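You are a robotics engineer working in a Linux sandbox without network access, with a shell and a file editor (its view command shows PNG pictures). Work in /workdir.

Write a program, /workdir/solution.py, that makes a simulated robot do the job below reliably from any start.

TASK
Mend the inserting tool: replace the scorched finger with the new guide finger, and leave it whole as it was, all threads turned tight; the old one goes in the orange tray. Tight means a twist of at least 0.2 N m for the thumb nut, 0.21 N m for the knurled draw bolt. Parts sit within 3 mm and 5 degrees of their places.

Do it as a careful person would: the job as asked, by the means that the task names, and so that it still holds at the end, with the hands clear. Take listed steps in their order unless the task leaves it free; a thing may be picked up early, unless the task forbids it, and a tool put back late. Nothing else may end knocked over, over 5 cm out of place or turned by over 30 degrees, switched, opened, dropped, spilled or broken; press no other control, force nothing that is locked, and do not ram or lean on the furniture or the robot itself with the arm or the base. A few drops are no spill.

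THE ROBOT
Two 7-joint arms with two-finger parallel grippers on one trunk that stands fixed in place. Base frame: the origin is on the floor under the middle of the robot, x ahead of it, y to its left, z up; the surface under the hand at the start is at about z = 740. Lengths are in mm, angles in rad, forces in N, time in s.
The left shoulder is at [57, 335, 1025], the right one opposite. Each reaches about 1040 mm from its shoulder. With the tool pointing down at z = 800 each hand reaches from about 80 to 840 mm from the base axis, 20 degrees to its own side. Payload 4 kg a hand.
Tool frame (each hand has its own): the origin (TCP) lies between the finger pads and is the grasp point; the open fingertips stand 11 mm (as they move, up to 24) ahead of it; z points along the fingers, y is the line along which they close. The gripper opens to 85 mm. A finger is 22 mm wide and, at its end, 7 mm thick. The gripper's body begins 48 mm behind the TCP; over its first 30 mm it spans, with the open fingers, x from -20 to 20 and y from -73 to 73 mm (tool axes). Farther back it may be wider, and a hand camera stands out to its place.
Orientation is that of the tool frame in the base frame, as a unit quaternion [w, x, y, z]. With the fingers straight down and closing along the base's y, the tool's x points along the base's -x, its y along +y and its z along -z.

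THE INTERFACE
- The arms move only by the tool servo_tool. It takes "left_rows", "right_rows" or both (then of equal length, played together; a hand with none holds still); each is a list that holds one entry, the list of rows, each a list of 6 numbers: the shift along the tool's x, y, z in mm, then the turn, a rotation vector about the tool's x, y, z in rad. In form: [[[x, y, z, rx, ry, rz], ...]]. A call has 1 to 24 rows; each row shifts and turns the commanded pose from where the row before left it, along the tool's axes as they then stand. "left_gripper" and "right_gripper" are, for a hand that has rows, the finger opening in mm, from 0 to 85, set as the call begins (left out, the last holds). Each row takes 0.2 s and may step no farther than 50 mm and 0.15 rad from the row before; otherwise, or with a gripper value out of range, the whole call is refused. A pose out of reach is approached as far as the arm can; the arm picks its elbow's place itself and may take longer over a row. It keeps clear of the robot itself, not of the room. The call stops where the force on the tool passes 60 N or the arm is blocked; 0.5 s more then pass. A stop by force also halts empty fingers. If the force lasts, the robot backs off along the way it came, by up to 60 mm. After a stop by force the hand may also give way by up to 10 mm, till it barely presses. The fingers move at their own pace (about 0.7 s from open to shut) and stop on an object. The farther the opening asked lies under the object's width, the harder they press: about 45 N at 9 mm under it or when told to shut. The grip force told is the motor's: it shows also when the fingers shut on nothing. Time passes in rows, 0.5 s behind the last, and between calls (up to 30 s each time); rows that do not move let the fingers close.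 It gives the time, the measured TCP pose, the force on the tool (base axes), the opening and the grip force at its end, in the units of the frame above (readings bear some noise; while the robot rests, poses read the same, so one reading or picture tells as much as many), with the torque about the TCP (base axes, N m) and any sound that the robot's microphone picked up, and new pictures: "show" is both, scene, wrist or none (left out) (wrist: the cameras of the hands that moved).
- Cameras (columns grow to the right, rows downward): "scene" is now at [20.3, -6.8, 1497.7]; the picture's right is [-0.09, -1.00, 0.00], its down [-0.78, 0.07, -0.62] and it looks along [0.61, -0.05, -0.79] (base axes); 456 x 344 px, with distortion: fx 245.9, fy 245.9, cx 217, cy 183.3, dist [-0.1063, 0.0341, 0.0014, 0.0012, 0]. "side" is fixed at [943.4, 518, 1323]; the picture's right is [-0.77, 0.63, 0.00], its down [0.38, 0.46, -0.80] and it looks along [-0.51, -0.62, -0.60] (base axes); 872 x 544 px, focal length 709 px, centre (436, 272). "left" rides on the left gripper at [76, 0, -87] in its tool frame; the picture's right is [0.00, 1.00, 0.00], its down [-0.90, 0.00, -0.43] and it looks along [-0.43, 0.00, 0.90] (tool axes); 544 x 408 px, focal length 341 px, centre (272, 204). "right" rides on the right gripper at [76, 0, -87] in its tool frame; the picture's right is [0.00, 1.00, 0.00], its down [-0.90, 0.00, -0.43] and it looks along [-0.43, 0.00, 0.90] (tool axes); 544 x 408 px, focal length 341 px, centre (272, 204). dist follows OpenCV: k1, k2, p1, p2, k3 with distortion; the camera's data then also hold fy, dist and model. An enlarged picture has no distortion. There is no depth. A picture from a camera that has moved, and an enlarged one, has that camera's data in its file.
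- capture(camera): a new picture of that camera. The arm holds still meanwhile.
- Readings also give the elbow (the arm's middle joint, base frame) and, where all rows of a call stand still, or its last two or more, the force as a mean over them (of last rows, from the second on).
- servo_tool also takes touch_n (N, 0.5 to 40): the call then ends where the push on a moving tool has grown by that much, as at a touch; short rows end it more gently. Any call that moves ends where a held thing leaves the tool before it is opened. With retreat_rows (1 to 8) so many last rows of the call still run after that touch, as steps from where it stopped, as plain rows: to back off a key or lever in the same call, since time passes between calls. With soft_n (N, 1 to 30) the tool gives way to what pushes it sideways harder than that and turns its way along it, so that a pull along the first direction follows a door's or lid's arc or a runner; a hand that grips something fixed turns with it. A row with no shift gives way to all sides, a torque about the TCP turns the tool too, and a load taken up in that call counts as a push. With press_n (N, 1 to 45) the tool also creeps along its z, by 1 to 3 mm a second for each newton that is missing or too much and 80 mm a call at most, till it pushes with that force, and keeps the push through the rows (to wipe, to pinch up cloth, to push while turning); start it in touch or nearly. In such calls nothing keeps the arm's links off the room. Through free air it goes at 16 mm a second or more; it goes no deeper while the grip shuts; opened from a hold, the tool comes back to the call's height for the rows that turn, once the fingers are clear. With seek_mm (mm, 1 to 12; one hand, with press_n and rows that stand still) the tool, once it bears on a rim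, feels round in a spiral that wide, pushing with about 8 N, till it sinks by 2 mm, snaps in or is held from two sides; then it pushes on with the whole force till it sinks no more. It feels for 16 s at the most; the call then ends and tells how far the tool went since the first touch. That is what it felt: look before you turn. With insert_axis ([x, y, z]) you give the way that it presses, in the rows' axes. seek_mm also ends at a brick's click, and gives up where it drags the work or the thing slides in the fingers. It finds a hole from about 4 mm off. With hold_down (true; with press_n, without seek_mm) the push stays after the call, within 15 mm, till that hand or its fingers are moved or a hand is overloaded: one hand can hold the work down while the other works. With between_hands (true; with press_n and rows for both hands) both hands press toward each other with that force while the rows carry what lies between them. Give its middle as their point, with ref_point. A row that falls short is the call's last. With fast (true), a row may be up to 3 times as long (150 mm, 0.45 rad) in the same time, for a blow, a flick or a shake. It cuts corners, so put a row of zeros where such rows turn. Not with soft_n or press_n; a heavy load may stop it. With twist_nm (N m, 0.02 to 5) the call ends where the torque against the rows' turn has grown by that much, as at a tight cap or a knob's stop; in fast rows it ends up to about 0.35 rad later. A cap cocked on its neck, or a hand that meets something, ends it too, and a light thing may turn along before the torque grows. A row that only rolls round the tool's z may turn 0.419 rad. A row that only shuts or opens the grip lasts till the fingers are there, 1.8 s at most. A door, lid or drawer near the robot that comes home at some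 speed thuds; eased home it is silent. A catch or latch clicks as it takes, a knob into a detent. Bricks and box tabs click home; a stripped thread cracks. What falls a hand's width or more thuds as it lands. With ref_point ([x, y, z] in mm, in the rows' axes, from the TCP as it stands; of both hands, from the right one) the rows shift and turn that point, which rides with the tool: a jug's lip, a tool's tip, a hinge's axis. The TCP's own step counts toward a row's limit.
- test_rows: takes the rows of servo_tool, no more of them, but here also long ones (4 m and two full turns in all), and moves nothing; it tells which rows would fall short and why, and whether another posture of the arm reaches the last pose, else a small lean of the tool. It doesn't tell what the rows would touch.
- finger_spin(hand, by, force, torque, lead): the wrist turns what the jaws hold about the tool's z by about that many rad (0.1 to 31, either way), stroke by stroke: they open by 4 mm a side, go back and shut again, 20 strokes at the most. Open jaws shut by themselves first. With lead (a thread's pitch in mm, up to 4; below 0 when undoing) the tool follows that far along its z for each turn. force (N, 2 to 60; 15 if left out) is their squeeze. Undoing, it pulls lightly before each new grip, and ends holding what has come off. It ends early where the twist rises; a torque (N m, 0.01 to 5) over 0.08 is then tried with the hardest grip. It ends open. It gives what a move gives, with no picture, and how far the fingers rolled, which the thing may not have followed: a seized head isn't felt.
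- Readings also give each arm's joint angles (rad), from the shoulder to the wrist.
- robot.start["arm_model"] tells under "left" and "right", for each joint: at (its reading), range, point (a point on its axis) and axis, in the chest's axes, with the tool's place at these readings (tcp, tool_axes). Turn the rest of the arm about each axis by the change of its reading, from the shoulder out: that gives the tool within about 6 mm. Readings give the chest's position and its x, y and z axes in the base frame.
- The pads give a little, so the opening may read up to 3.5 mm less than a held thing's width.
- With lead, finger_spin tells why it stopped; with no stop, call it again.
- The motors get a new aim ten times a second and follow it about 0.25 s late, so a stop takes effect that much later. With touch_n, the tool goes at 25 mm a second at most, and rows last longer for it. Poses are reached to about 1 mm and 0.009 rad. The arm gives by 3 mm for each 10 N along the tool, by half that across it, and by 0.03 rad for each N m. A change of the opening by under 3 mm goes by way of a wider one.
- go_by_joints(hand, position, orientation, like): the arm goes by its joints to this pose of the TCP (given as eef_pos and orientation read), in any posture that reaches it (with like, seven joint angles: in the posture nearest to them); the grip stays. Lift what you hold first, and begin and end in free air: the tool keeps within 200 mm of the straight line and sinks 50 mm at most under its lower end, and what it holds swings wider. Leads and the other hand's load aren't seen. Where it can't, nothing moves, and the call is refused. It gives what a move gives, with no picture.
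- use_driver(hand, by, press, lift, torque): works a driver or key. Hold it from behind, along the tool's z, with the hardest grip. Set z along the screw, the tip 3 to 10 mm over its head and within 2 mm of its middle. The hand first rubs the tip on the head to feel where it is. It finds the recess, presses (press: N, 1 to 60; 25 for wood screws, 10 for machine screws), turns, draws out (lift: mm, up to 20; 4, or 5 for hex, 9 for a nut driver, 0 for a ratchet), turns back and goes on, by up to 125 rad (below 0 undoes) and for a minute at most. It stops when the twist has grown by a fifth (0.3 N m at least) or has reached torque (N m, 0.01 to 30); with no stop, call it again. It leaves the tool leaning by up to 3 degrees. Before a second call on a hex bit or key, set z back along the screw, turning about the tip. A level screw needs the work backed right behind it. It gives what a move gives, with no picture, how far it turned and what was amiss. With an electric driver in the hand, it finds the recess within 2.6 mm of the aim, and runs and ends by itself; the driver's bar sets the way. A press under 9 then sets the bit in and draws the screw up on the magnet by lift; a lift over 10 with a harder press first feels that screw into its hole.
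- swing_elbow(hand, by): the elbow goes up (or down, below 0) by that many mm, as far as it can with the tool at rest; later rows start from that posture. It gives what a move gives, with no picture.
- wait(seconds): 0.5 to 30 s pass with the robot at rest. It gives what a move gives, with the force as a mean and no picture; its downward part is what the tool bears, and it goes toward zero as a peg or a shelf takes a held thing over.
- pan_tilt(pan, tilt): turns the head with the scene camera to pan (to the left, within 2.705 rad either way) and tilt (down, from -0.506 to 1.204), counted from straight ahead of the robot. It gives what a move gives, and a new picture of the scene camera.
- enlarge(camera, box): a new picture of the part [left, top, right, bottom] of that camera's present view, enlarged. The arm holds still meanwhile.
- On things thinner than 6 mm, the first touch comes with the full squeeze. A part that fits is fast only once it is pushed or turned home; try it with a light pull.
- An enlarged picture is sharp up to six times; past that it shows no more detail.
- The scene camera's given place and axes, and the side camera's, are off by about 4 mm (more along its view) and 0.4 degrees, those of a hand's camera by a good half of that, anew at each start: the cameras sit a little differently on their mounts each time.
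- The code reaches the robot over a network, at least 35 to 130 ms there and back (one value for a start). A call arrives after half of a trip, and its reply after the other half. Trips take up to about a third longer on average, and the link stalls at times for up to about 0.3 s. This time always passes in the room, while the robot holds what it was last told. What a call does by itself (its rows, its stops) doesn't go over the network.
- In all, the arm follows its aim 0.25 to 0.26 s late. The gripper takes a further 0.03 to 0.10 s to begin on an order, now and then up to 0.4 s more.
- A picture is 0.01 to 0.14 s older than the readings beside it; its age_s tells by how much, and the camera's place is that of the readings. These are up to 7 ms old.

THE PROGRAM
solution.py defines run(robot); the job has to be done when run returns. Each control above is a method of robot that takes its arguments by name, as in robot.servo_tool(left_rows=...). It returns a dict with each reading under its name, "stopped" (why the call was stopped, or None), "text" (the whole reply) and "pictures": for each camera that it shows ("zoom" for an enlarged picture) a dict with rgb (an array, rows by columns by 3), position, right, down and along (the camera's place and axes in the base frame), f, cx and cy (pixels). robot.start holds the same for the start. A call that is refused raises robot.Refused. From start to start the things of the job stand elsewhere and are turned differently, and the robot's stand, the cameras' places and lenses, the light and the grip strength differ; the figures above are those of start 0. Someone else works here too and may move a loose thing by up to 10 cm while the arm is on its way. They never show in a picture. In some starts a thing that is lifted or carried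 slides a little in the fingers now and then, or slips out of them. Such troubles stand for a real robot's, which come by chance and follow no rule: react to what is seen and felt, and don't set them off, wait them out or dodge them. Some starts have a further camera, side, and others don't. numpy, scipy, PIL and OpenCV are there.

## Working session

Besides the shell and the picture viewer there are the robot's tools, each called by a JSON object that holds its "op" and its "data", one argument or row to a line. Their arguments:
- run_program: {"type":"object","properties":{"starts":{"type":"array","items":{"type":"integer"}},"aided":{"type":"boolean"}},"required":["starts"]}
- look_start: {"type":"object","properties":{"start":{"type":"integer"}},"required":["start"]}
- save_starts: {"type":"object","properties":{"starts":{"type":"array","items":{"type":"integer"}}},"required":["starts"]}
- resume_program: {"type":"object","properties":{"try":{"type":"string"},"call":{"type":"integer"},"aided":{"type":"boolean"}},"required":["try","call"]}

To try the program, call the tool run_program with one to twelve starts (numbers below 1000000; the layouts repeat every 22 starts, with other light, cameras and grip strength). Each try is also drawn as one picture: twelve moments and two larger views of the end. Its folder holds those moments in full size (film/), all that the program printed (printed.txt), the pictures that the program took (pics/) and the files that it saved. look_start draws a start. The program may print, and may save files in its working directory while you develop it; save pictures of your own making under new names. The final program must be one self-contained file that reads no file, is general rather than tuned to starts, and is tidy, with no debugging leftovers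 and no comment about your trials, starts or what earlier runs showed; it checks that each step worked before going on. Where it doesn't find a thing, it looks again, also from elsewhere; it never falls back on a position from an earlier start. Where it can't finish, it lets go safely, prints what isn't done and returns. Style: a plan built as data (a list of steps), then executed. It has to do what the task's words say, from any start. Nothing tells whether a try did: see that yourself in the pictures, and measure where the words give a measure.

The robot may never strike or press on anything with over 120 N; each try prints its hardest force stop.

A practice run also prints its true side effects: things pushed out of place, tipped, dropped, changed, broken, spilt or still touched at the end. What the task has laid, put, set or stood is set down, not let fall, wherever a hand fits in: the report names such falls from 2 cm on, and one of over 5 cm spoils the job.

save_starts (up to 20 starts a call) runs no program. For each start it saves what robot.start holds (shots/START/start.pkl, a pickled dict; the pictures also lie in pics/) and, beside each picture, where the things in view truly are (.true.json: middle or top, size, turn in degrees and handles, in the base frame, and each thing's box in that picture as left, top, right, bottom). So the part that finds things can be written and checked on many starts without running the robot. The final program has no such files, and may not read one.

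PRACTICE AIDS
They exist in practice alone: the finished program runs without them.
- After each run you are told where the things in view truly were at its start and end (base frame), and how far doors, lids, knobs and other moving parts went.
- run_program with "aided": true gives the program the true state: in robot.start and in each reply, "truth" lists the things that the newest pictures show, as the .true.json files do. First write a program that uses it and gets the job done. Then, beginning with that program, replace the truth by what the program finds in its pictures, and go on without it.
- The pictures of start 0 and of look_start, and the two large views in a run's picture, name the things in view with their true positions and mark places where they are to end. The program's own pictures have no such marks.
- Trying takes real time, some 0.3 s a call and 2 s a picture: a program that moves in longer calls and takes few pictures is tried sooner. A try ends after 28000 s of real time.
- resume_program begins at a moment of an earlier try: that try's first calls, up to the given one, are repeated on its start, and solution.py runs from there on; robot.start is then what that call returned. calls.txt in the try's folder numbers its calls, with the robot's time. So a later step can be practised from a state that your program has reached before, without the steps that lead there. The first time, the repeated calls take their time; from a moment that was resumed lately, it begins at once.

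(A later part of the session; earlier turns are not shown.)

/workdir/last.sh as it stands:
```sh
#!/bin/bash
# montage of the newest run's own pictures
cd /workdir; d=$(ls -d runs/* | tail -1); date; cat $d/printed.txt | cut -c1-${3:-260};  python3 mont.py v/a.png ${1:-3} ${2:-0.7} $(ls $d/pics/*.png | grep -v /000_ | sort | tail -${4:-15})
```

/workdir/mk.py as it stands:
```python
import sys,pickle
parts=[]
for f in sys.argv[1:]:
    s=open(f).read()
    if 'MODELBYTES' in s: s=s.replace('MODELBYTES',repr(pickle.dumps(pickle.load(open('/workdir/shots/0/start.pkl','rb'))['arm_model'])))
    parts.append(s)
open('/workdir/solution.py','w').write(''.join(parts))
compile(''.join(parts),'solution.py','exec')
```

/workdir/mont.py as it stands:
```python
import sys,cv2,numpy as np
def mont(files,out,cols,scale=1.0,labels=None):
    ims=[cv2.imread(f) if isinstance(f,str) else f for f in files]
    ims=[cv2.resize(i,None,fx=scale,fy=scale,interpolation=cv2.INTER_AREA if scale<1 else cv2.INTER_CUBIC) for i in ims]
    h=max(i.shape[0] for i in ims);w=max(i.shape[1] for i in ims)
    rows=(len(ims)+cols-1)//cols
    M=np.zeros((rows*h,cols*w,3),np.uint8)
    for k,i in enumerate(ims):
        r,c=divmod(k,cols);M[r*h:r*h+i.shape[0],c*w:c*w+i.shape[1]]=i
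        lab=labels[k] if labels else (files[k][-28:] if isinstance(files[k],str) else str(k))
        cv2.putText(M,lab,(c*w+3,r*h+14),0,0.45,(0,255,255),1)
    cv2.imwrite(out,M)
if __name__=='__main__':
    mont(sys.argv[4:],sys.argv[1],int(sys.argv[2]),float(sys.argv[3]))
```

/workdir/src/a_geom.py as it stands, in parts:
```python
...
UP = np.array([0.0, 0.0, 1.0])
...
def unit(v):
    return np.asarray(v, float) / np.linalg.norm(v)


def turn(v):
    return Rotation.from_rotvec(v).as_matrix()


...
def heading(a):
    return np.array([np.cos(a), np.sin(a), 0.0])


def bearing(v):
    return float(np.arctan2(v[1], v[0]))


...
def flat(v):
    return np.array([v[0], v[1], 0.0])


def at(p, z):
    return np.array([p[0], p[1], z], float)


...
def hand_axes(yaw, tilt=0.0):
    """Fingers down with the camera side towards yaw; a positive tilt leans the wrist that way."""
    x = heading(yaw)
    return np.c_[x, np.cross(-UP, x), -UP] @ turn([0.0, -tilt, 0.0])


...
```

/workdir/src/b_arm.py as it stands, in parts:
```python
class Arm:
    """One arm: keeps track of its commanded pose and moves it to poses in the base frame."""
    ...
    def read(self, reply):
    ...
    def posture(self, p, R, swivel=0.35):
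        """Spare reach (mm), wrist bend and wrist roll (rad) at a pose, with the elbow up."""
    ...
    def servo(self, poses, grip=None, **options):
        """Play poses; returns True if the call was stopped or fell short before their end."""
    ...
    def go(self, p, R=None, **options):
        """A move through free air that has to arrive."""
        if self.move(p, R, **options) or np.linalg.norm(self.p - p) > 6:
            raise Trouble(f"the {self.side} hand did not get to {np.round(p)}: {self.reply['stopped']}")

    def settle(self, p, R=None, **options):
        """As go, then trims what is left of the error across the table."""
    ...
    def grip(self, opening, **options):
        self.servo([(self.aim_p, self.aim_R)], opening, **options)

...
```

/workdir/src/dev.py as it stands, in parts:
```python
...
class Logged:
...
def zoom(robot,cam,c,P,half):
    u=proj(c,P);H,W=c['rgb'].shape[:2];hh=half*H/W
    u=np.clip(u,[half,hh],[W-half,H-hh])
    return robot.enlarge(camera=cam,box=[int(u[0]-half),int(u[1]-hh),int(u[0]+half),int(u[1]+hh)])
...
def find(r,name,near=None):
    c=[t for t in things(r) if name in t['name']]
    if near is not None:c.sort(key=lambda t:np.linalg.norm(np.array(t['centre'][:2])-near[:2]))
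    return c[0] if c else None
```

{"op": "resume_program", "data": {
  "try": "runs/022_start0",
  "call": 266,
  "aided": true
}}

```text
start 0: the program ran to its end; ended at 1063 s after 59 calls; force stops 0; side effects: it nut is still touched; picture: runs/023_start0/film.png
truly, at the start (base frame, mm): guide finger middle [605.0, 80.0, 797.0], turned -90.0 degrees; guide finger middle [622.0, 90.0, 797.0], turned -30.0 degrees; guide finger middle [622.0, 110.0, 797.0], turned 30.0 degrees; guide finger middle [605.0, 120.0, 797.0], turned 90.0 degrees; guide finger middle [665.0, -110.0, 783.0], turned -90.0 degrees; guide finger middle [588.0, 90.0, 797.0], turned -150.0 degrees; clamp ring middle [605.0, 100.0, 784.0], turned -90.0 degrees; bronze stripper middle [605.0, 100.0, 814.0], turned -90.0 degrees; guide cap middle [605.0, 100.0, 839.0], turned -90.0 degrees; thumb nut middle [605.0, 162.0, 798.0], turned -90.0 degrees; thumb nut middle [605.0, 38.0, 799.0], turned -90.0 degrees; knurled draw bolt middle [605.0, 100.0, 818.0], turned -90.0 degrees; scorched finger middle [588.0, 110.0, 797.0], turned 150.0 degrees; orange tray top [564.0, -111.0, 744.0], turned -5.0 degrees; orange tray middle [564.0, -111.0, 755.0], turned -5.0 degrees; inserting tool leaflet middle [814.0, 70.0, 873.0], turned -83.0 degrees
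truly, at the end (base frame, mm): guide finger middle [605.0, 81.0, 797.0], turned -90.0 degrees; guide finger middle [622.0, 90.0, 797.0], turned -30.0 degrees; guide finger middle [622.0, 110.0, 797.0], turned 29.0 degrees; guide finger middle [605.0, 121.0, 797.0], turned 91.0 degrees; guide finger middle [587.0, 111.0, 797.0], turned 149.0 degrees; guide finger middle [588.0, 90.0, 797.0], turned -151.0 degrees; clamp ring middle [604.0, 100.0, 784.0], turned -90.0 degrees; bronze stripper middle [501.0, 251.0, 776.0], turned -91.0 degrees; guide cap middle [470.0, 151.0, 750.0], turned -90.0 degrees; thumb nut middle [605.0, 162.0, 798.0], turned -136.0 degrees; thumb nut middle [621.0, 271.0, 748.0], turned -98.0 degrees; knurled draw bolt middle [471.0, 30.0, 749.0], turned -2.0 degrees; scorched finger middle [564.0, -111.0, 783.0], turned 150.0 degrees; orange tray top [564.0, -111.0, 744.0], turned -5.0 degrees; inserting tool leaflet middle [814.0, 70.0, 873.0], turned -83.0 degrees; orange tray middle [564.0, -111.0, 755.0], turned -5.0 degrees
2] 24.7
38 yaw -112.8 ([605.0, 162.0, 798.0], -128.0) [0.0, -0.03, 0.06] [-0.1 -2.5 -0. ] 24.7
39 yaw -115.6 ([605.0, 162.0, 798.0], -130.0) [-0.05, -0.1, 0.1] [ 0.2 -1.1  0.6] 24.7
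[-0.02, 0.01, -0.03]
[0.05, 0.0, 0.0]
[-0.06, 0.01, 0.01]
[0.03, 0.01, 0.0]
time_s: 1045.1
left_eef_pos: [604.8, 161.6, 814.3]
left_orientation: [-0.002, -0.533, 0.846, 0.001]
left_force: [0.4, -0.8, -0.3]
left_mean force: [0.2, -0.19, -0.17]
left_wrist_torque: [0.03, 0.01, 0.0]
left_opening: 24.7
left_grasp_force: 43.0
left_joint angles: [0.03, 0.915, -0.524, 1.326, 0.48, 1.03, 1.386]
left_elbow: [392.2, 329.1, 1283.7]
right_eef_pos: [330.8, -481.1, 1082.0]
right_orientation: [-0.001, 0.966, -0.259, -0.001]
right_force: [-0.1, 0.8, 0.2]
right_mean force: [-0.1, -0.07, -0.07]
right_wrist_torque: [-0.08, -0.01, 0.03]
right_opening: 16.1
right_grasp_force: 0.1
right_joint angles: [1.286, 0.091, 1.951, 1.768, -0.087, 1.408, 0.157]
right_elbow: [85.6, -291.9, 1441.3]
chest position: [-0.1, 0.0, 1024.7]
chest axes: [[1.0, 0.0, 0.0], [0.0, 1.0, 0.0], [0.0, 0.0, 1.0]]
head pan, tilt: [-0.089, 0.906]
  #3 [1046.2] servo l rows=1 gripper=33.0: p [604.9 161.6 814.3] lean [-0.3 -0. ] yaw -115.6 F [ 0.3 -0.  -0.1] T [0.02, 0.0, -0.05] op 32.9 0.1 j7 1.386 el [ 392  329 1284]
  #4 [1047.5] servo l rows=3: p [605.7 161.7 814.7] lean [-0.4 -0. ] yaw -58.2 F [ 0.6  0.2 -0.3] T [0.02, 0.01, 0.0] op 32.9 0.1 j7 0.845 el [ 356  213 1303]
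  #5 [1048.5] servo l rows=1 gripper=0.0: p [605.5 161.6 814.5] lean [-0.6 -0.1] yaw -58.3 F [-0.3  0.1  0.3] T [0.0, 0.08, 0.01] op 25.2 44.7 j7 0.845 el [ 356  213 1303]
0 yaw -58.7 ([605.0, 162.0, 798.0], -131.0) [0.1, 0.04, 0.06] [-0.3 -0.1  0.7] 25.2 None
1 yaw -59.3 ([605.0, 162.0, 798.0], -132.0) [0.01, -0.07, 0.09] [ 0.  -2.   0.3] 25.2 None
2 yaw -59.7 ([605.0, 162.0, 798.0], -132.0) [0.02, -0.05, 0.08] [-0.5 -1.2  0.1] 25.2 None
3 yaw -60.3 ([605.0, 162.0, 798.0], -133.0) [-0.03, 0.01, 0.14] [ 0.1 -0.3  0.2] 25.2 None
4 yaw -60.9 ([605.0, 162.0, 798.0], -133.0) [-0.01, 0.03, 0.07] [ 0.1 -2.1 -0.1] 25.2 None
5 yaw -61.3 ([605.0, 162.0, 798.0], -134.0) [-0.04, 0.02, 0.09] [ 0.1 -2.8  0.3] 25.2 None
6 yaw -61.7 ([605.0, 162.0, 798.0], -134.0) [-0.01, -0.01, 0.09] [-0.4 -1.3  0.4] 25.2 None
7 yaw -62.3 ([605.0, 162.0, 798.0], -135.0) [0.01, 0.03, 0.12] [-0.7  0.   1.9] 25.2 None
8 yaw -63.1 ([605.0, 162.0, 798.0], -135.0) [0.01, 0.05, 0.12] [-0.3 -1.8  2.6] 25.2 None
9 yaw -63.5 ([605.0, 162.0, 798.0], -136.0) [-0.06, 0.02, 0.14] [ 0.3 -2.6  0.8] 25.2 None
```

```bash
cd /workdir; ./last.sh 4 0.6 400 1| sed 's/el \[.*\]//' | head -50; tail -2 $(ls -d runs/* | tail -1)/calls.txt
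```

```text
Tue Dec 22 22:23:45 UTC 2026
  #1 capture side None
  #2 [981.9] servo l rows=1 gripper=0.0: p [605.8 162.2 814.8] lean [-0.3  0.2] yaw -1.3 F [ 2.7 -0.9  1.7] T [0.01, 0.05, -0.03] op 24.7 42.9 j7 -0.295 
0 yaw -4.2 ([605.0, 162.0, 798.0], -20.0) [0.03, 0.06, -0.02] [ 3.2 -0.8 -0. ] 24.7
time_s: 983.3
left_eef_pos: [605.8, 162.1, 814.8]
left_orientation: [-0.002, 0.999, -0.037, -0.003]
left_force: [3.3, -0.1, -0.3]
left_mean force: [3.23, -0.76, -0.02]
left_wrist_torque: [0.03, 0.06, -0.02]
left_opening: 24.7
left_grasp_force: 43.5
left_joint angles: [0.274, 0.846, -0.044, 1.333, 0.042, 0.967, -0.251]
left_elbow: [364.0, 250.9, 1301.9]
right_eef_pos: [330.9, -481.1, 1082.0]
right_orientation: [-0.001, 0.966, -0.259, -0.001]
right_force: [0.1, -0.1, 0.7]
right_mean force: [0.17, -0.03, 0.1]
right_wrist_torque: [0.0, -0.02, 0.0]
right_opening: 16.1
right_grasp_force: 0.1
right_joint angles: [1.286, 0.091, 1.951, 1.768, -0.087, 1.408, 0.157]
right_elbow: [85.6, -291.9, 1441.3]
left joints allow a turn about the tool's z of: [3.84, -3.491]
chest position: [-0.0, 0.0, 1024.7]
chest axes: [[1.0, 0.0, -0.0001], [0.0, 1.0, 0.0], [0.0001, 0.0, 1.0]]
head pan, tilt: [-0.089, 0.906] ['stopped', 'text', 'time_s', 'left_eef_pos', 'left_orientation', 'left_force', 'left_mean force', 'left_wrist_torque', 'left_opening', 'left_grasp_force', 'left_joint angles', 'left_elbow', 'right_eef_pos', 'right_orientation', 'right_force', 'right_mean force', 'right_wrist_torque', 'right_opening', 'right_grasp_force', 'right_joint angles', 'right_elbow', "left j
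1 yaw -7.0 ([605.0, 162.0, 798.0], -22.0) [-0.01, 0.04, -0.01] [ 3.5 -0.8  0.1] 24.7
2 yaw -9.9 ([605.0, 162.0, 798.0], -25.0) [-0.01, 0.01, -0.01] [ 3.5 -1.6  0. ] 24.7
3 yaw -12.6 ([605.0, 162.0, 798.0], -28.0) [0.01, -0.05, 0.07] [ 3.7 -0.4 -0.1] 24.7
4 yaw -15.4 ([605.0, 162.0, 798.0], -31.0) [-0.02, 0.02, 0.09] [ 2.9 -0.8  0.1] 24.7
5 yaw -18.2 ([605.0, 162.0, 798.0], -33.0) [-0.01, 0.08, 0.13] [ 2.9 -1.5  1.5] 24.7
6 yaw -20.9 ([605.0, 162.0, 798.0], -36.0) [0.01, 0.04, 0.15] [ 2.9 -0.4  1.8] 24.7
7 yaw -24.1 ([605.0, 162.0, 798.0], -39.0) [0.0, 0.02, 0.14] [ 3.3 -0.3  1.5] 24.7
8 yaw -27.2 ([605.0, 162.0, 798.0], -42.0) [0.07, 0.05, -0.01] [3.2 0.1 1.4] 24.7
9 yaw -29.7 ([605.0, 162.0, 798.0], -45.0) [-0.06, 0.09, 0.0] [ 2.9 -1.8  1.8] 24.7
10 yaw -32.8 ([605.0, 162.0, 798.0], -48.0) [-0.03, 0.09, -0.01] [ 3.4 -1.2  1.2] 24.7
11 yaw -35.7 ([605.0, 162.0, 798.0], -51.0) [0.0, -0.2, -0.01] [ 3.1 -1.2  0. ] 24.7
12 yaw -38.7 ([605.0, 162.0, 798.0], -54.0) [0.02, 0.05, 0.01] [ 2.6 -0.2  1.8] 24.7
13 yaw -41.5 ([605.0, 162.0, 798.0], -56.0) [-0.01, 0.04, -0.01] [ 3.4 -0.5 -0.1] 24.7
14 yaw -44.1 ([605.0, 162.0, 798.0], -59.0) [0.0, 0.03, -0.02] [ 3.5 -0.7  0.1] 24.7
15 yaw -46.9 ([605.0, 162.0, 798.0], -62.0) [-0.02, 0.07, 0.05] [ 3.5 -0.1  0.2] 24.7
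16 yaw -50.1 ([605.0, 162.0, 798.0], -65.0) [-0.04, 0.08, -0.02] [ 3.5 -0.2 -0. ] 24.7
17 yaw -52.7 ([605.0, 162.0, 798.0], -68.0) [0.0, -0.03, 0.03] [ 1.2 -2.   0.2] 24.7
18 yaw -55.5 ([605.0, 162.0, 798.0], -71.0) [-0.01, -0.02, -0.01] [ 0.3 -1.1  0.1] 24.7
19 yaw -58.4 ([605.0, 162.0, 798.0], -73.0) [0.02, 0.04, 0.0] [ 2.6 -1.2  0.4] 24.7
20 yaw -61.3 ([605.0, 162.0, 798.0], -76.0) [-0.03, 0.05, 0.02] [ 2.7 -1.1 -0.3] 24.7
21 yaw -64.2 ([605.0, 162.0, 798.0], -79.0) [0.01, 0.05, 0.04] [ 2.7 -0.9  0.3] 24.7
22 yaw -67.0 ([605.0, 162.0, 798.0], -82.0) [-0.01, 0.01, 0.03] [ 0.7 -0.8  0.1] 24.7
23 yaw -70.0 ([605.0, 162.0, 798.0], -85.0) [-0.01, 0.01, 0.03] [ 0.1 -0.4  0.1] 24.7
324 1061.3 s servo_tool
325 1062.7 s servo_tool
```

```bash
cd /workdir; cat > e15.py <<'E'
def run(robot):
    lg=Logged(robot);L=Arm(lg,'left');side=lg.capture(camera='side')['pictures']['side']
    N=np.array([605,162,0.]);d=np.radians
    def nut():
        t=find(L.reply,'nut',N);return t['yaw']
    def roll(a,dz=0,step=0.41,rest=0,**k):
        n=int(np.ceil(abs(a)/step));p,R=L.aim_p,L.aim_R
        P=[(p+UP*dz*i/n,R@turn([0,0,a*i/n])) for i in range(1,n+1)]
        return L.servo(P+P[-1:]*rest,**k)
    L.grip(33);roll(-1.5);L.settle(at(N,815));L.grip(0);L.robot=robot
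    for i in range(40):
        roll(0.07);print(i,'yaw %.1f'%np.degrees(bearing(L.R[:,0])),nut(),L.torque.tolist(),L.force,L.opening,[l for l in L.reply['text'].split('\n') if 'sound' in l])
        if abs(L.torque[2])>0.45:break
    for i in range(4):
        L.read(robot.wait(seconds=0.5));print(L.torque.tolist(),nut())
    zoom(lg,'side',side,at(N,790),50)
E
python3 mk.py src/a_geom.py src/b_arm.py src/dev.py e15.py
```

```text
(no output)
```

{"op": "resume_program", "data": {
  "try": "runs/023_start0",
  "call": 325,
  "aided": true
}}

```text
start 0: the program crashed; ended at 1067 s after 4 calls; force stops 0; side effects: it finger is still touched; picture: runs/024_start0/film.png
truly, at the start (base frame, mm): guide finger middle [605.0, 80.0, 797.0], turned -90.0 degrees; guide finger middle [622.0, 90.0, 797.0], turned -30.0 degrees; guide finger middle [622.0, 110.0, 797.0], turned 30.0 degrees; guide finger middle [605.0, 120.0, 797.0], turned 90.0 degrees; guide finger middle [665.0, -110.0, 783.0], turned -90.0 degrees; guide finger middle [588.0, 90.0, 797.0], turned -150.0 degrees; clamp ring middle [605.0, 100.0, 784.0], turned -90.0 degrees; bronze stripper middle [605.0, 100.0, 814.0], turned -90.0 degrees; guide cap middle [605.0, 100.0, 839.0], turned -90.0 degrees; thumb nut middle [605.0, 162.0, 798.0], turned -90.0 degrees; thumb nut middle [605.0, 38.0, 799.0], turned -90.0 degrees; knurled draw bolt middle [605.0, 100.0, 818.0], turned -90.0 degrees; scorched finger middle [588.0, 110.0, 797.0], turned 150.0 degrees; orange tray top [564.0, -111.0, 744.0], turned -5.0 degrees; orange tray middle [564.0, -111.0, 755.0], turned -5.0 degrees; inserting tool leaflet middle [814.0, 70.0, 873.0], turned -83.0 degrees
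truly, at the end (base frame, mm): guide finger middle [605.0, 81.0, 797.0], turned -90.0 degrees; guide finger middle [622.0, 90.0, 797.0], turned -30.0 degrees; guide finger middle [622.0, 110.0, 797.0], turned 30.0 degrees; guide finger middle [609.0, 121.0, 797.0], turned 92.0 degrees; guide finger middle [588.0, 110.0, 797.0], turned 149.0 degrees; guide finger middle [588.0, 90.0, 797.0], turned -151.0 degrees; clamp ring middle [605.0, 100.0, 784.0], turned -89.0 degrees; bronze stripper middle [501.0, 251.0, 776.0], turned -91.0 degrees; guide cap middle [470.0, 151.0, 750.0], turned -90.0 degrees; thumb nut middle [605.0, 162.0, 798.0], turned -134.0 degrees; thumb nut middle [621.0, 271.0, 748.0], turned -98.0 degrees; knurled draw bolt middle [471.0, 30.0, 749.0], turned -2.0 degrees; scorched finger middle [564.0, -111.0, 783.0], turned 150.0 degrees; orange tray top [564.0, -111.0, 744.0], turned -5.0 degrees; inserting tool leaflet middle [814.0, 70.0, 873.0], turned -83.0 degrees; orange tray middle [564.0, -111.0, 755.0], turned -5.0 degrees
  #1 capture side None
  #2 [1063.8] servo l rows=1 gripper=33.0: p [605.4 162.8 814.4] lean [-0.5  0. ] yaw -63.5 F [ 0.2 -0.6  0. ] T [-0.02, -0.02, 0.0] op 32.6 0.1 j7 0.92 el [ 353  217 1306]
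  #3 [1065.7] servo l rows=4: p [590.9 158.9 814.5] lean [-0.4 -0.4] yaw 21.0 F [-28.9   1.1   8.7] T [-0.31, -0.81, -1.05] op 31.4 0.1 j7 -0.152 el [ 321  107 1270]
  #4 [1066.8] servo l rows=2: p [592.  158.7 814.6] lean [-0.3 -0.4] yaw 20.7 F [-28.1   1.3   6.8] T [-0.24, -0.71, -1.0] op 32.2 0.0 j7 -0.148 el [ 321  107 1270]
Traceback (most recent call last):
  File "solution.py", line 235, in run
    L.grip(33);roll(-1.5);L.settle(at(N,815));L.grip(0);L.robot=robot
                          ~~~~~~~~^^^^^^^^^^^
  File "solution.py", line 172, in settle
    self.go(p, R, rest=1, **options)
    ~~~~~~~^^^^^^^^^^^^^^^^^^^^^^^^^
  File "solution.py", line 167, in go
    raise Trouble(f"the {self.side} hand did not get to {np.round(p)}: {self.reply['stopped']}")
<run_path>.Trouble: the left hand did not get to [605. 162. 815.]: None
```

```bash
cd /workdir; ./last.sh 4 0.6 200 1| sed 's/el \[.*\]//' | head -50; tail -2 $(ls -d runs/* | tail -1)/calls.txt
```

```text
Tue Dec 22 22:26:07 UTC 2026
  #1 capture side None
  #2 [1063.8] servo l rows=1 gripper=33.0: p [605.4 162.8 814.4] lean [-0.5  0. ] yaw -63.5 F [ 0.2 -0.6  0. ] T [-0.02, -0.02, 0.0] op 32.6 0.1 j7 0.92 
  #3 [1065.7] servo l rows=4: p [590.9 158.9 814.5] lean [-0.4 -0.4] yaw 21.0 F [-28.9   1.1   8.7] T [-0.31, -0.81, -1.05] op 31.4 0.1 j7 -0.152 
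  #4 [1066.8] servo l rows=2: p [592.  158.7 814.6] lean [-0.3 -0.4] yaw 20.7 F [-28.1   1.3   6.8] T [-0.24, -0.71, -1.0] op 32.2 0.0 j7 -0.148 
Traceback (most recent call last):
  File "solution.py", line 235, in run
    L.grip(33);roll(-1.5);L.settle(at(N,815));L.grip(0);L.robot=robot
                          ~~~~~~~~^^^^^^^^^^^
  File "solution.py", line 172, in settle
    self.go(p, R, rest=1, **options)
    ~~~~~~~^^^^^^^^^^^^^^^^^^^^^^^^^
  File "solution.py", line 167, in go
    raise Trouble(f"the {self.side} hand did not get to {np.round(p)}: {self.reply['stopped']}")
<run_path>.Trouble: the left hand did not get to [605. 162. 815.]: None
328 1065.7 s servo_tool
329 1066.8 s servo_tool
```

```bash
cd /workdir; sed -i 's/L.grip(33);roll(-1.5);L.settle(at(N,815))/L.grip(33);L.go(at(N,822));roll(-2.5);L.settle(at(N,822))/' e15.py
python3 mk.py src/a_geom.py src/b_arm.py src/dev.py e15.py
```

```text
(no output)
```

{"op": "resume_program", "data": {
  "try": "runs/023_start0",
  "call": 325,
  "aided": true
}}

```text
start 0: the program ran to its end; ended at 1093 s after 32 calls; force stops 0; side effects: it nut is still touched; picture: runs/025_start0/film.png
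truly, at the start (base frame, mm): guide finger middle [605.0, 80.0, 797.0], turned -90.0 degrees; guide finger middle [622.0, 90.0, 797.0], turned -30.0 degrees; guide finger middle [622.0, 110.0, 797.0], turned 30.0 degrees; guide finger middle [605.0, 120.0, 797.0], turned 90.0 degrees; guide finger middle [665.0, -110.0, 783.0], turned -90.0 degrees; guide finger middle [588.0, 90.0, 797.0], turned -150.0 degrees; clamp ring middle [605.0, 100.0, 784.0], turned -90.0 degrees; bronze stripper middle [605.0, 100.0, 814.0], turned -90.0 degrees; guide cap middle [605.0, 100.0, 839.0], turned -90.0 degrees; thumb nut middle [605.0, 162.0, 798.0], turned -90.0 degrees; thumb nut middle [605.0, 38.0, 799.0], turned -90.0 degrees; knurled draw bolt middle [605.0, 100.0, 818.0], turned -90.0 degrees; scorched finger middle [588.0, 110.0, 797.0], turned 150.0 degrees; orange tray top [564.0, -111.0, 744.0], turned -5.0 degrees; orange tray middle [564.0, -111.0, 755.0], turned -5.0 degrees; inserting tool leaflet middle [814.0, 70.0, 873.0], turned -83.0 degrees
truly, at the end (base frame, mm): guide finger middle [605.0, 80.0, 797.0], turned -90.0 degrees; guide finger middle [622.0, 90.0, 797.0], turned -30.0 degrees; guide finger middle [623.0, 110.0, 797.0], turned 29.0 degrees; guide finger middle [605.0, 121.0, 797.0], turned 91.0 degrees; guide finger middle [587.0, 111.0, 797.0], turned 150.0 degrees; guide finger middle [587.0, 90.0, 797.0], turned -151.0 degrees; clamp ring middle [604.0, 100.0, 784.0], turned -90.0 degrees; bronze stripper middle [501.0, 251.0, 776.0], turned -91.0 degrees; guide cap middle [470.0, 151.0, 750.0], turned -90.0 degrees; thumb nut middle [605.0, 162.0, 798.0], turned -166.0 degrees; thumb nut middle [621.0, 271.0, 748.0], turned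 -98.0 degrees; knurled draw bolt middle [471.0, 30.0, 749.0], turned -2.0 degrees; scorched finger middle [564.0, -111.0, 783.0], turned 150.0 degrees; orange tray top [564.0, -111.0, 744.0], turned -5.0 degrees; inserting tool leaflet middle [814.0, 70.0, 873.0], turned -83.0 degrees; orange tray middle [564.0, -111.0, 755.0], turned -5.0 degrees
  #1 capture side None
  #2 [1063.8] servo l rows=1 gripper=33.0: p [605.4 162.8 814.4] lean [-0.5  0. ] yaw -63.5 F [ 0.2 -0.6  0. ] T [-0.02, -0.02, 0.0] op 32.6 0.1 j7 0.92 el [ 353  217 1306]
  #3 [1064.7] servo l rows=1: p [605.4 162.  822. ] lean [-0.4 -0. ] yaw -63.5 F [ 0.3 -0.1  0.9] T [0.02, 0.02, 0.01] op 32.6 0.0 j7 0.916 el [ 352  218 1304]
  #4 [1067.5] servo l rows=7: p [605.  161.9 821.8] lean [-0.5  0. ] yaw 79.7 F [ 0.1 -0.2 -0.7] T [-0.01, 0.0, -0.04] op 32.6 0.1 j7 -1.016 el [ 323   50 1203]
  #5 [1068.5] servo l rows=2: p [605.  162.1 821.8] lean [-0.6  0.1] yaw 79.5 F [-0.1  0.4 -0.5] T [-0.01, 0.0, 0.0] op 32.6 0.0 j7 -1.014 el [ 321   53 1200]
  #6 [1069.8] servo l rows=1 gripper=0.0: p [605.  161.3 822.1] lean [-0.6  0.1] yaw 79.6 F [-0.1  0.6  0. ] T [0.02, 0.01, 0.03] op 26.0 44.5 j7 -1.016 el [ 321   48 1205]
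0 yaw 75.8 -140.0 [0.03, 0.05, 0.21] [ 2.3 -1.6 -0.1] 26.0 []
1 yaw 71.8 -144.0 [-0.04, 0.08, 0.13] [ 0.2 -0.4  0.2] 26.0 []
2 yaw 67.8 -147.0 [0.03, -0.04, 0.29] [1.3 0.1 0. ] 26.0 []
3 yaw 64.1 -151.0 [0.05, 0.06, 0.31] [ 0.5 -0.2  0. ] 26.0 []
4 yaw 60.1 -153.0 [0.01, -0.01, 0.34] [ 3.3 -0.5  1.1] 26.0 []
5 yaw 56.2 -154.0 [-0.01, -0.01, 0.28] [-0.6 -0.6  0.6] 26.0 []
6 yaw 52.0 -154.0 [0.04, 0.02, 0.18] [-0.8 -1.3 -0.4] 26.0 []
7 yaw 47.5 -154.0 [0.03, 0.01, 0.08] [0.1 0.2 1.5] 25.5 []
8 yaw 43.8 -154.0 [0.01, -0.05, 0.13] [-2.3 -0.2  0. ] 25.3 []
9 yaw 40.2 -154.0 [-0.01, 0.0, 0.34] [ 0.3  0.9 -0.1] 25.3 []
10 yaw 36.2 -156.0 [-0.02, -0.03, 0.41] [0.4 0.1 0.5] 25.3 []
11 yaw 32.3 -160.0 [0.02, -0.01, 0.4] [ 0.8 -0.1  0.8] 25.3 []
12 yaw 28.4 -163.0 [0.01, 0.02, 0.44] [ 0.7 -1.2  0.1] 25.7 []
13 yaw 23.9 -165.0 [0.03, 0.05, 0.25] [ 0.4  0.3 -0.9] 25.7 []
14 yaw 19.9 -165.0 [-0.06, -0.02, 0.38] [-2.1  0.5  0.2] 26.0 []
15 yaw 15.9 -165.0 [0.03, -0.03, 0.34] [-1.5  1.3 -1. ] 26.0 []
16 yaw 11.7 -165.0 [0.04, 0.03, 0.26] [-0.8  0.9 -1.1] 26.0 []
17 yaw 7.8 -166.0 [0.04, 0.01, 0.18] [ 0.1  0.4 -1.3] 25.7 []
18 yaw 3.6 -165.0 [-0.05, -0.02, 0.06] [-0.3  0.4 -1.8] 25.7 []
19 yaw 0.1 -166.0 [0.0, 0.01, 0.25] [-0.6  0.4 -0.7] 25.4 []
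20 yaw -3.6 -166.0 [0.01, 0.0, 0.47] [-1.2 -0.1 -1.7] 25.4 []
[-0.18, 0.05, 0.34] -166.0
[0.04, -0.02, 0.19] -166.0
[-0.06, 0.06, 0.18] -166.0
[-0.03, -0.01, 0.13] -166.0
  #7 enlarge side [421, 375, 521, 438]
```

```bash
cd /workdir; ./last.sh 4 0.6 200 1| sed 's/el \[.*\]//' | head -50; tail -2 $(ls -d runs/* | tail -1)/calls.txt
```

```text
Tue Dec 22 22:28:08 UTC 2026
  #1 capture side None
  #2 [1063.8] servo l rows=1 gripper=33.0: p [605.4 162.8 814.4] lean [-0.5  0. ] yaw -63.5 F [ 0.2 -0.6  0. ] T [-0.02, -0.02, 0.0] op 32.6 0.1 j7 0.92 
  #3 [1064.7] servo l rows=1: p [605.4 162.  822. ] lean [-0.4 -0. ] yaw -63.5 F [ 0.3 -0.1  0.9] T [0.02, 0.02, 0.01] op 32.6 0.0 j7 0.916 
  #4 [1067.5] servo l rows=7: p [605.  161.9 821.8] lean [-0.5  0. ] yaw 79.7 F [ 0.1 -0.2 -0.7] T [-0.01, 0.0, -0.04] op 32.6 0.1 j7 -1.016 
  #5 [1068.5] servo l rows=2: p [605.  162.1 821.8] lean [-0.6  0.1] yaw 79.5 F [-0.1  0.4 -0.5] T [-0.01, 0.0, 0.0] op 32.6 0.0 j7 -1.014 
  #6 [1069.8] servo l rows=1 gripper=0.0: p [605.  161.3 822.1] lean [-0.6  0.1] yaw 79.6 F [-0.1  0.6  0. ] T [0.02, 0.01, 0.03] op 26.0 44.5 j7 -1.016 
0 yaw 75.8 -140.0 [0.03, 0.05, 0.21] [ 2.3 -1.6 -0.1] 26.0 []
1 yaw 71.8 -144.0 [-0.04, 0.08, 0.13] [ 0.2 -0.4  0.2] 26.0 []
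2 yaw 67.8 -147.0 [0.03, -0.04, 0.29] [1.3 0.1 0. ] 26.0 []
3 yaw 64.1 -151.0 [0.05, 0.06, 0.31] [ 0.5 -0.2  0. ] 26.0 []
4 yaw 60.1 -153.0 [0.01, -0.01, 0.34] [ 3.3 -0.5  1.1] 26.0 []
5 yaw 56.2 -154.0 [-0.01, -0.01, 0.28] [-0.6 -0.6  0.6] 26.0 []
6 yaw 52.0 -154.0 [0.04, 0.02, 0.18] [-0.8 -1.3 -0.4] 26.0 []
7 yaw 47.5 -154.0 [0.03, 0.01, 0.08] [0.1 0.2 1.5] 25.5 []
8 yaw 43.8 -154.0 [0.01, -0.05, 0.13] [-2.3 -0.2  0. ] 25.3 []
9 yaw 40.2 -154.0 [-0.01, 0.0, 0.34] [ 0.3  0.9 -0.1] 25.3 []
10 yaw 36.2 -156.0 [-0.02, -0.03, 0.41] [0.4 0.1 0.5] 25.3 []
11 yaw 32.3 -160.0 [0.02, -0.01, 0.4] [ 0.8 -0.1  0.8] 25.3 []
12 yaw 28.4 -163.0 [0.01, 0.02, 0.44] [ 0.7 -1.2  0.1] 25.7 []
13 yaw 23.9 -165.0 [0.03, 0.05, 0.25] [ 0.4  0.3 -0.9] 25.7 []
14 yaw 19.9 -165.0 [-0.06, -0.02, 0.38] [-2.1  0.5  0.2] 26.0 []
15 yaw 15.9 -165.0 [0.03, -0.03, 0.34] [-1.5  1.3 -1. ] 26.0 []
16 yaw 11.7 -165.0 [0.04, 0.03, 0.26] [-0.8  0.9 -1.1] 26.0 []
17 yaw 7.8 -166.0 [0.04, 0.01, 0.18] [ 0.1  0.4 -1.3] 25.7 []
18 yaw 3.6 -165.0 [-0.05, -0.02, 0.06] [-0.3  0.4 -1.8] 25.7 []
19 yaw 0.1 -166.0 [0.0, 0.01, 0.25] [-0.6  0.4 -0.7] 25.4 []
20 yaw -3.6 -166.0 [0.01, 0.0, 0.47] [-1.2 -0.1 -1.7] 25.4 []
[-0.18, 0.05, 0.34] -166.0
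[0.04, -0.02, 0.19] -166.0
[-0.06, 0.06, 0.18] -166.0
[-0.03, -0.01, 0.13] -166.0
  #7 enlarge side [421, 375, 521, 438]
356 1092.4 s wait
357 1092.5 s enlarge
```

```bash
cd /workdir; cat > e16.py <<'E'
def eased(A,p,R,need=14):
    inward=unit(flat(A.shoulder-p))
    for a in np.arange(0,1.2,0.01):
        Q=turn(np.cross(UP,inward)*a)@R
        if A.posture(p,Q)[0]>=need:return Q
    return R
def run(robot):
    arms={s:Arm(robot,s) for s in('left','right')};d=np.radians
    T=robot.start['truth']
    def park(A):
        A.go(at(A.p,max(A.p[2],1030)));A.go(np.array([250,A.outward*560,1100.]),hand_axes(A.outward*d(50)),grip=85)
    for A in arms.values():park(A)
    r=robot.capture(camera='scene');sc=r['pictures']['scene']
    cap=find(r,'cap') or find(robot.start,'cap');C=np.array(cap['centre']);yaw=d(cap['yaw'])
    zoom(robot,'scene',sc,at(C,740),110)
    A=min(arms.values(),key=lambda A:np.linalg.norm(flat(A.shoulder-C)));out=bearing(C-A.shoulder)
    def view(P,y,dist,lean):
        R=turn(np.cross(UP,-heading(out))*lean)@hand_axes(y)
        for i in range(3):
            p=P-R@(np.array([76,0,-87])+np.array([-.36,0,.93])*dist);R=eased(A,p,R)
        A.go(p,R,rest=1,show='wrist');print(np.round(p),np.round(A.posture(p,R),2))
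    A.go(at(A.shoulder+heading(out)*480,1050),hand_axes(out))
    for y,dist,lean in((0,270,0),(-110,260,0.1),(0,300,0.6),(110,260,0.1)):
        view(at(C,750),out+d(y),dist,lean)
    S=C+heading(yaw)*210+heading(yaw+np.pi/2)*60;out=bearing(S-A.shoulder)
    view(at(S,760),out,330,0.3)
    view(at(S,770),out,230,0.0)
    robot.enlarge(camera=A.side,box=[181,110,363,246])
    if abs(C[0]-605)<2 and abs(C[1]-100)<2:
        side=robot.capture(camera='side')['pictures']['side']
        P=np.array([560,150,960.]);b=bearing(side['position']-P)
        for y,g in((b+d(90),33),(b+d(180),33),(b+d(180),72)):
            A.go(P,hand_axes(y),grip=g,rest=3);robot.capture(camera='side');print(A.p,A.R.tolist())
    print(json.dumps(dict(C=C.tolist(),yaw=yaw,side=A.side)))
E
python3 mk.py src/a_geom.py src/b_arm.py src/dev.py e16.py
```

```text
(no output)
```

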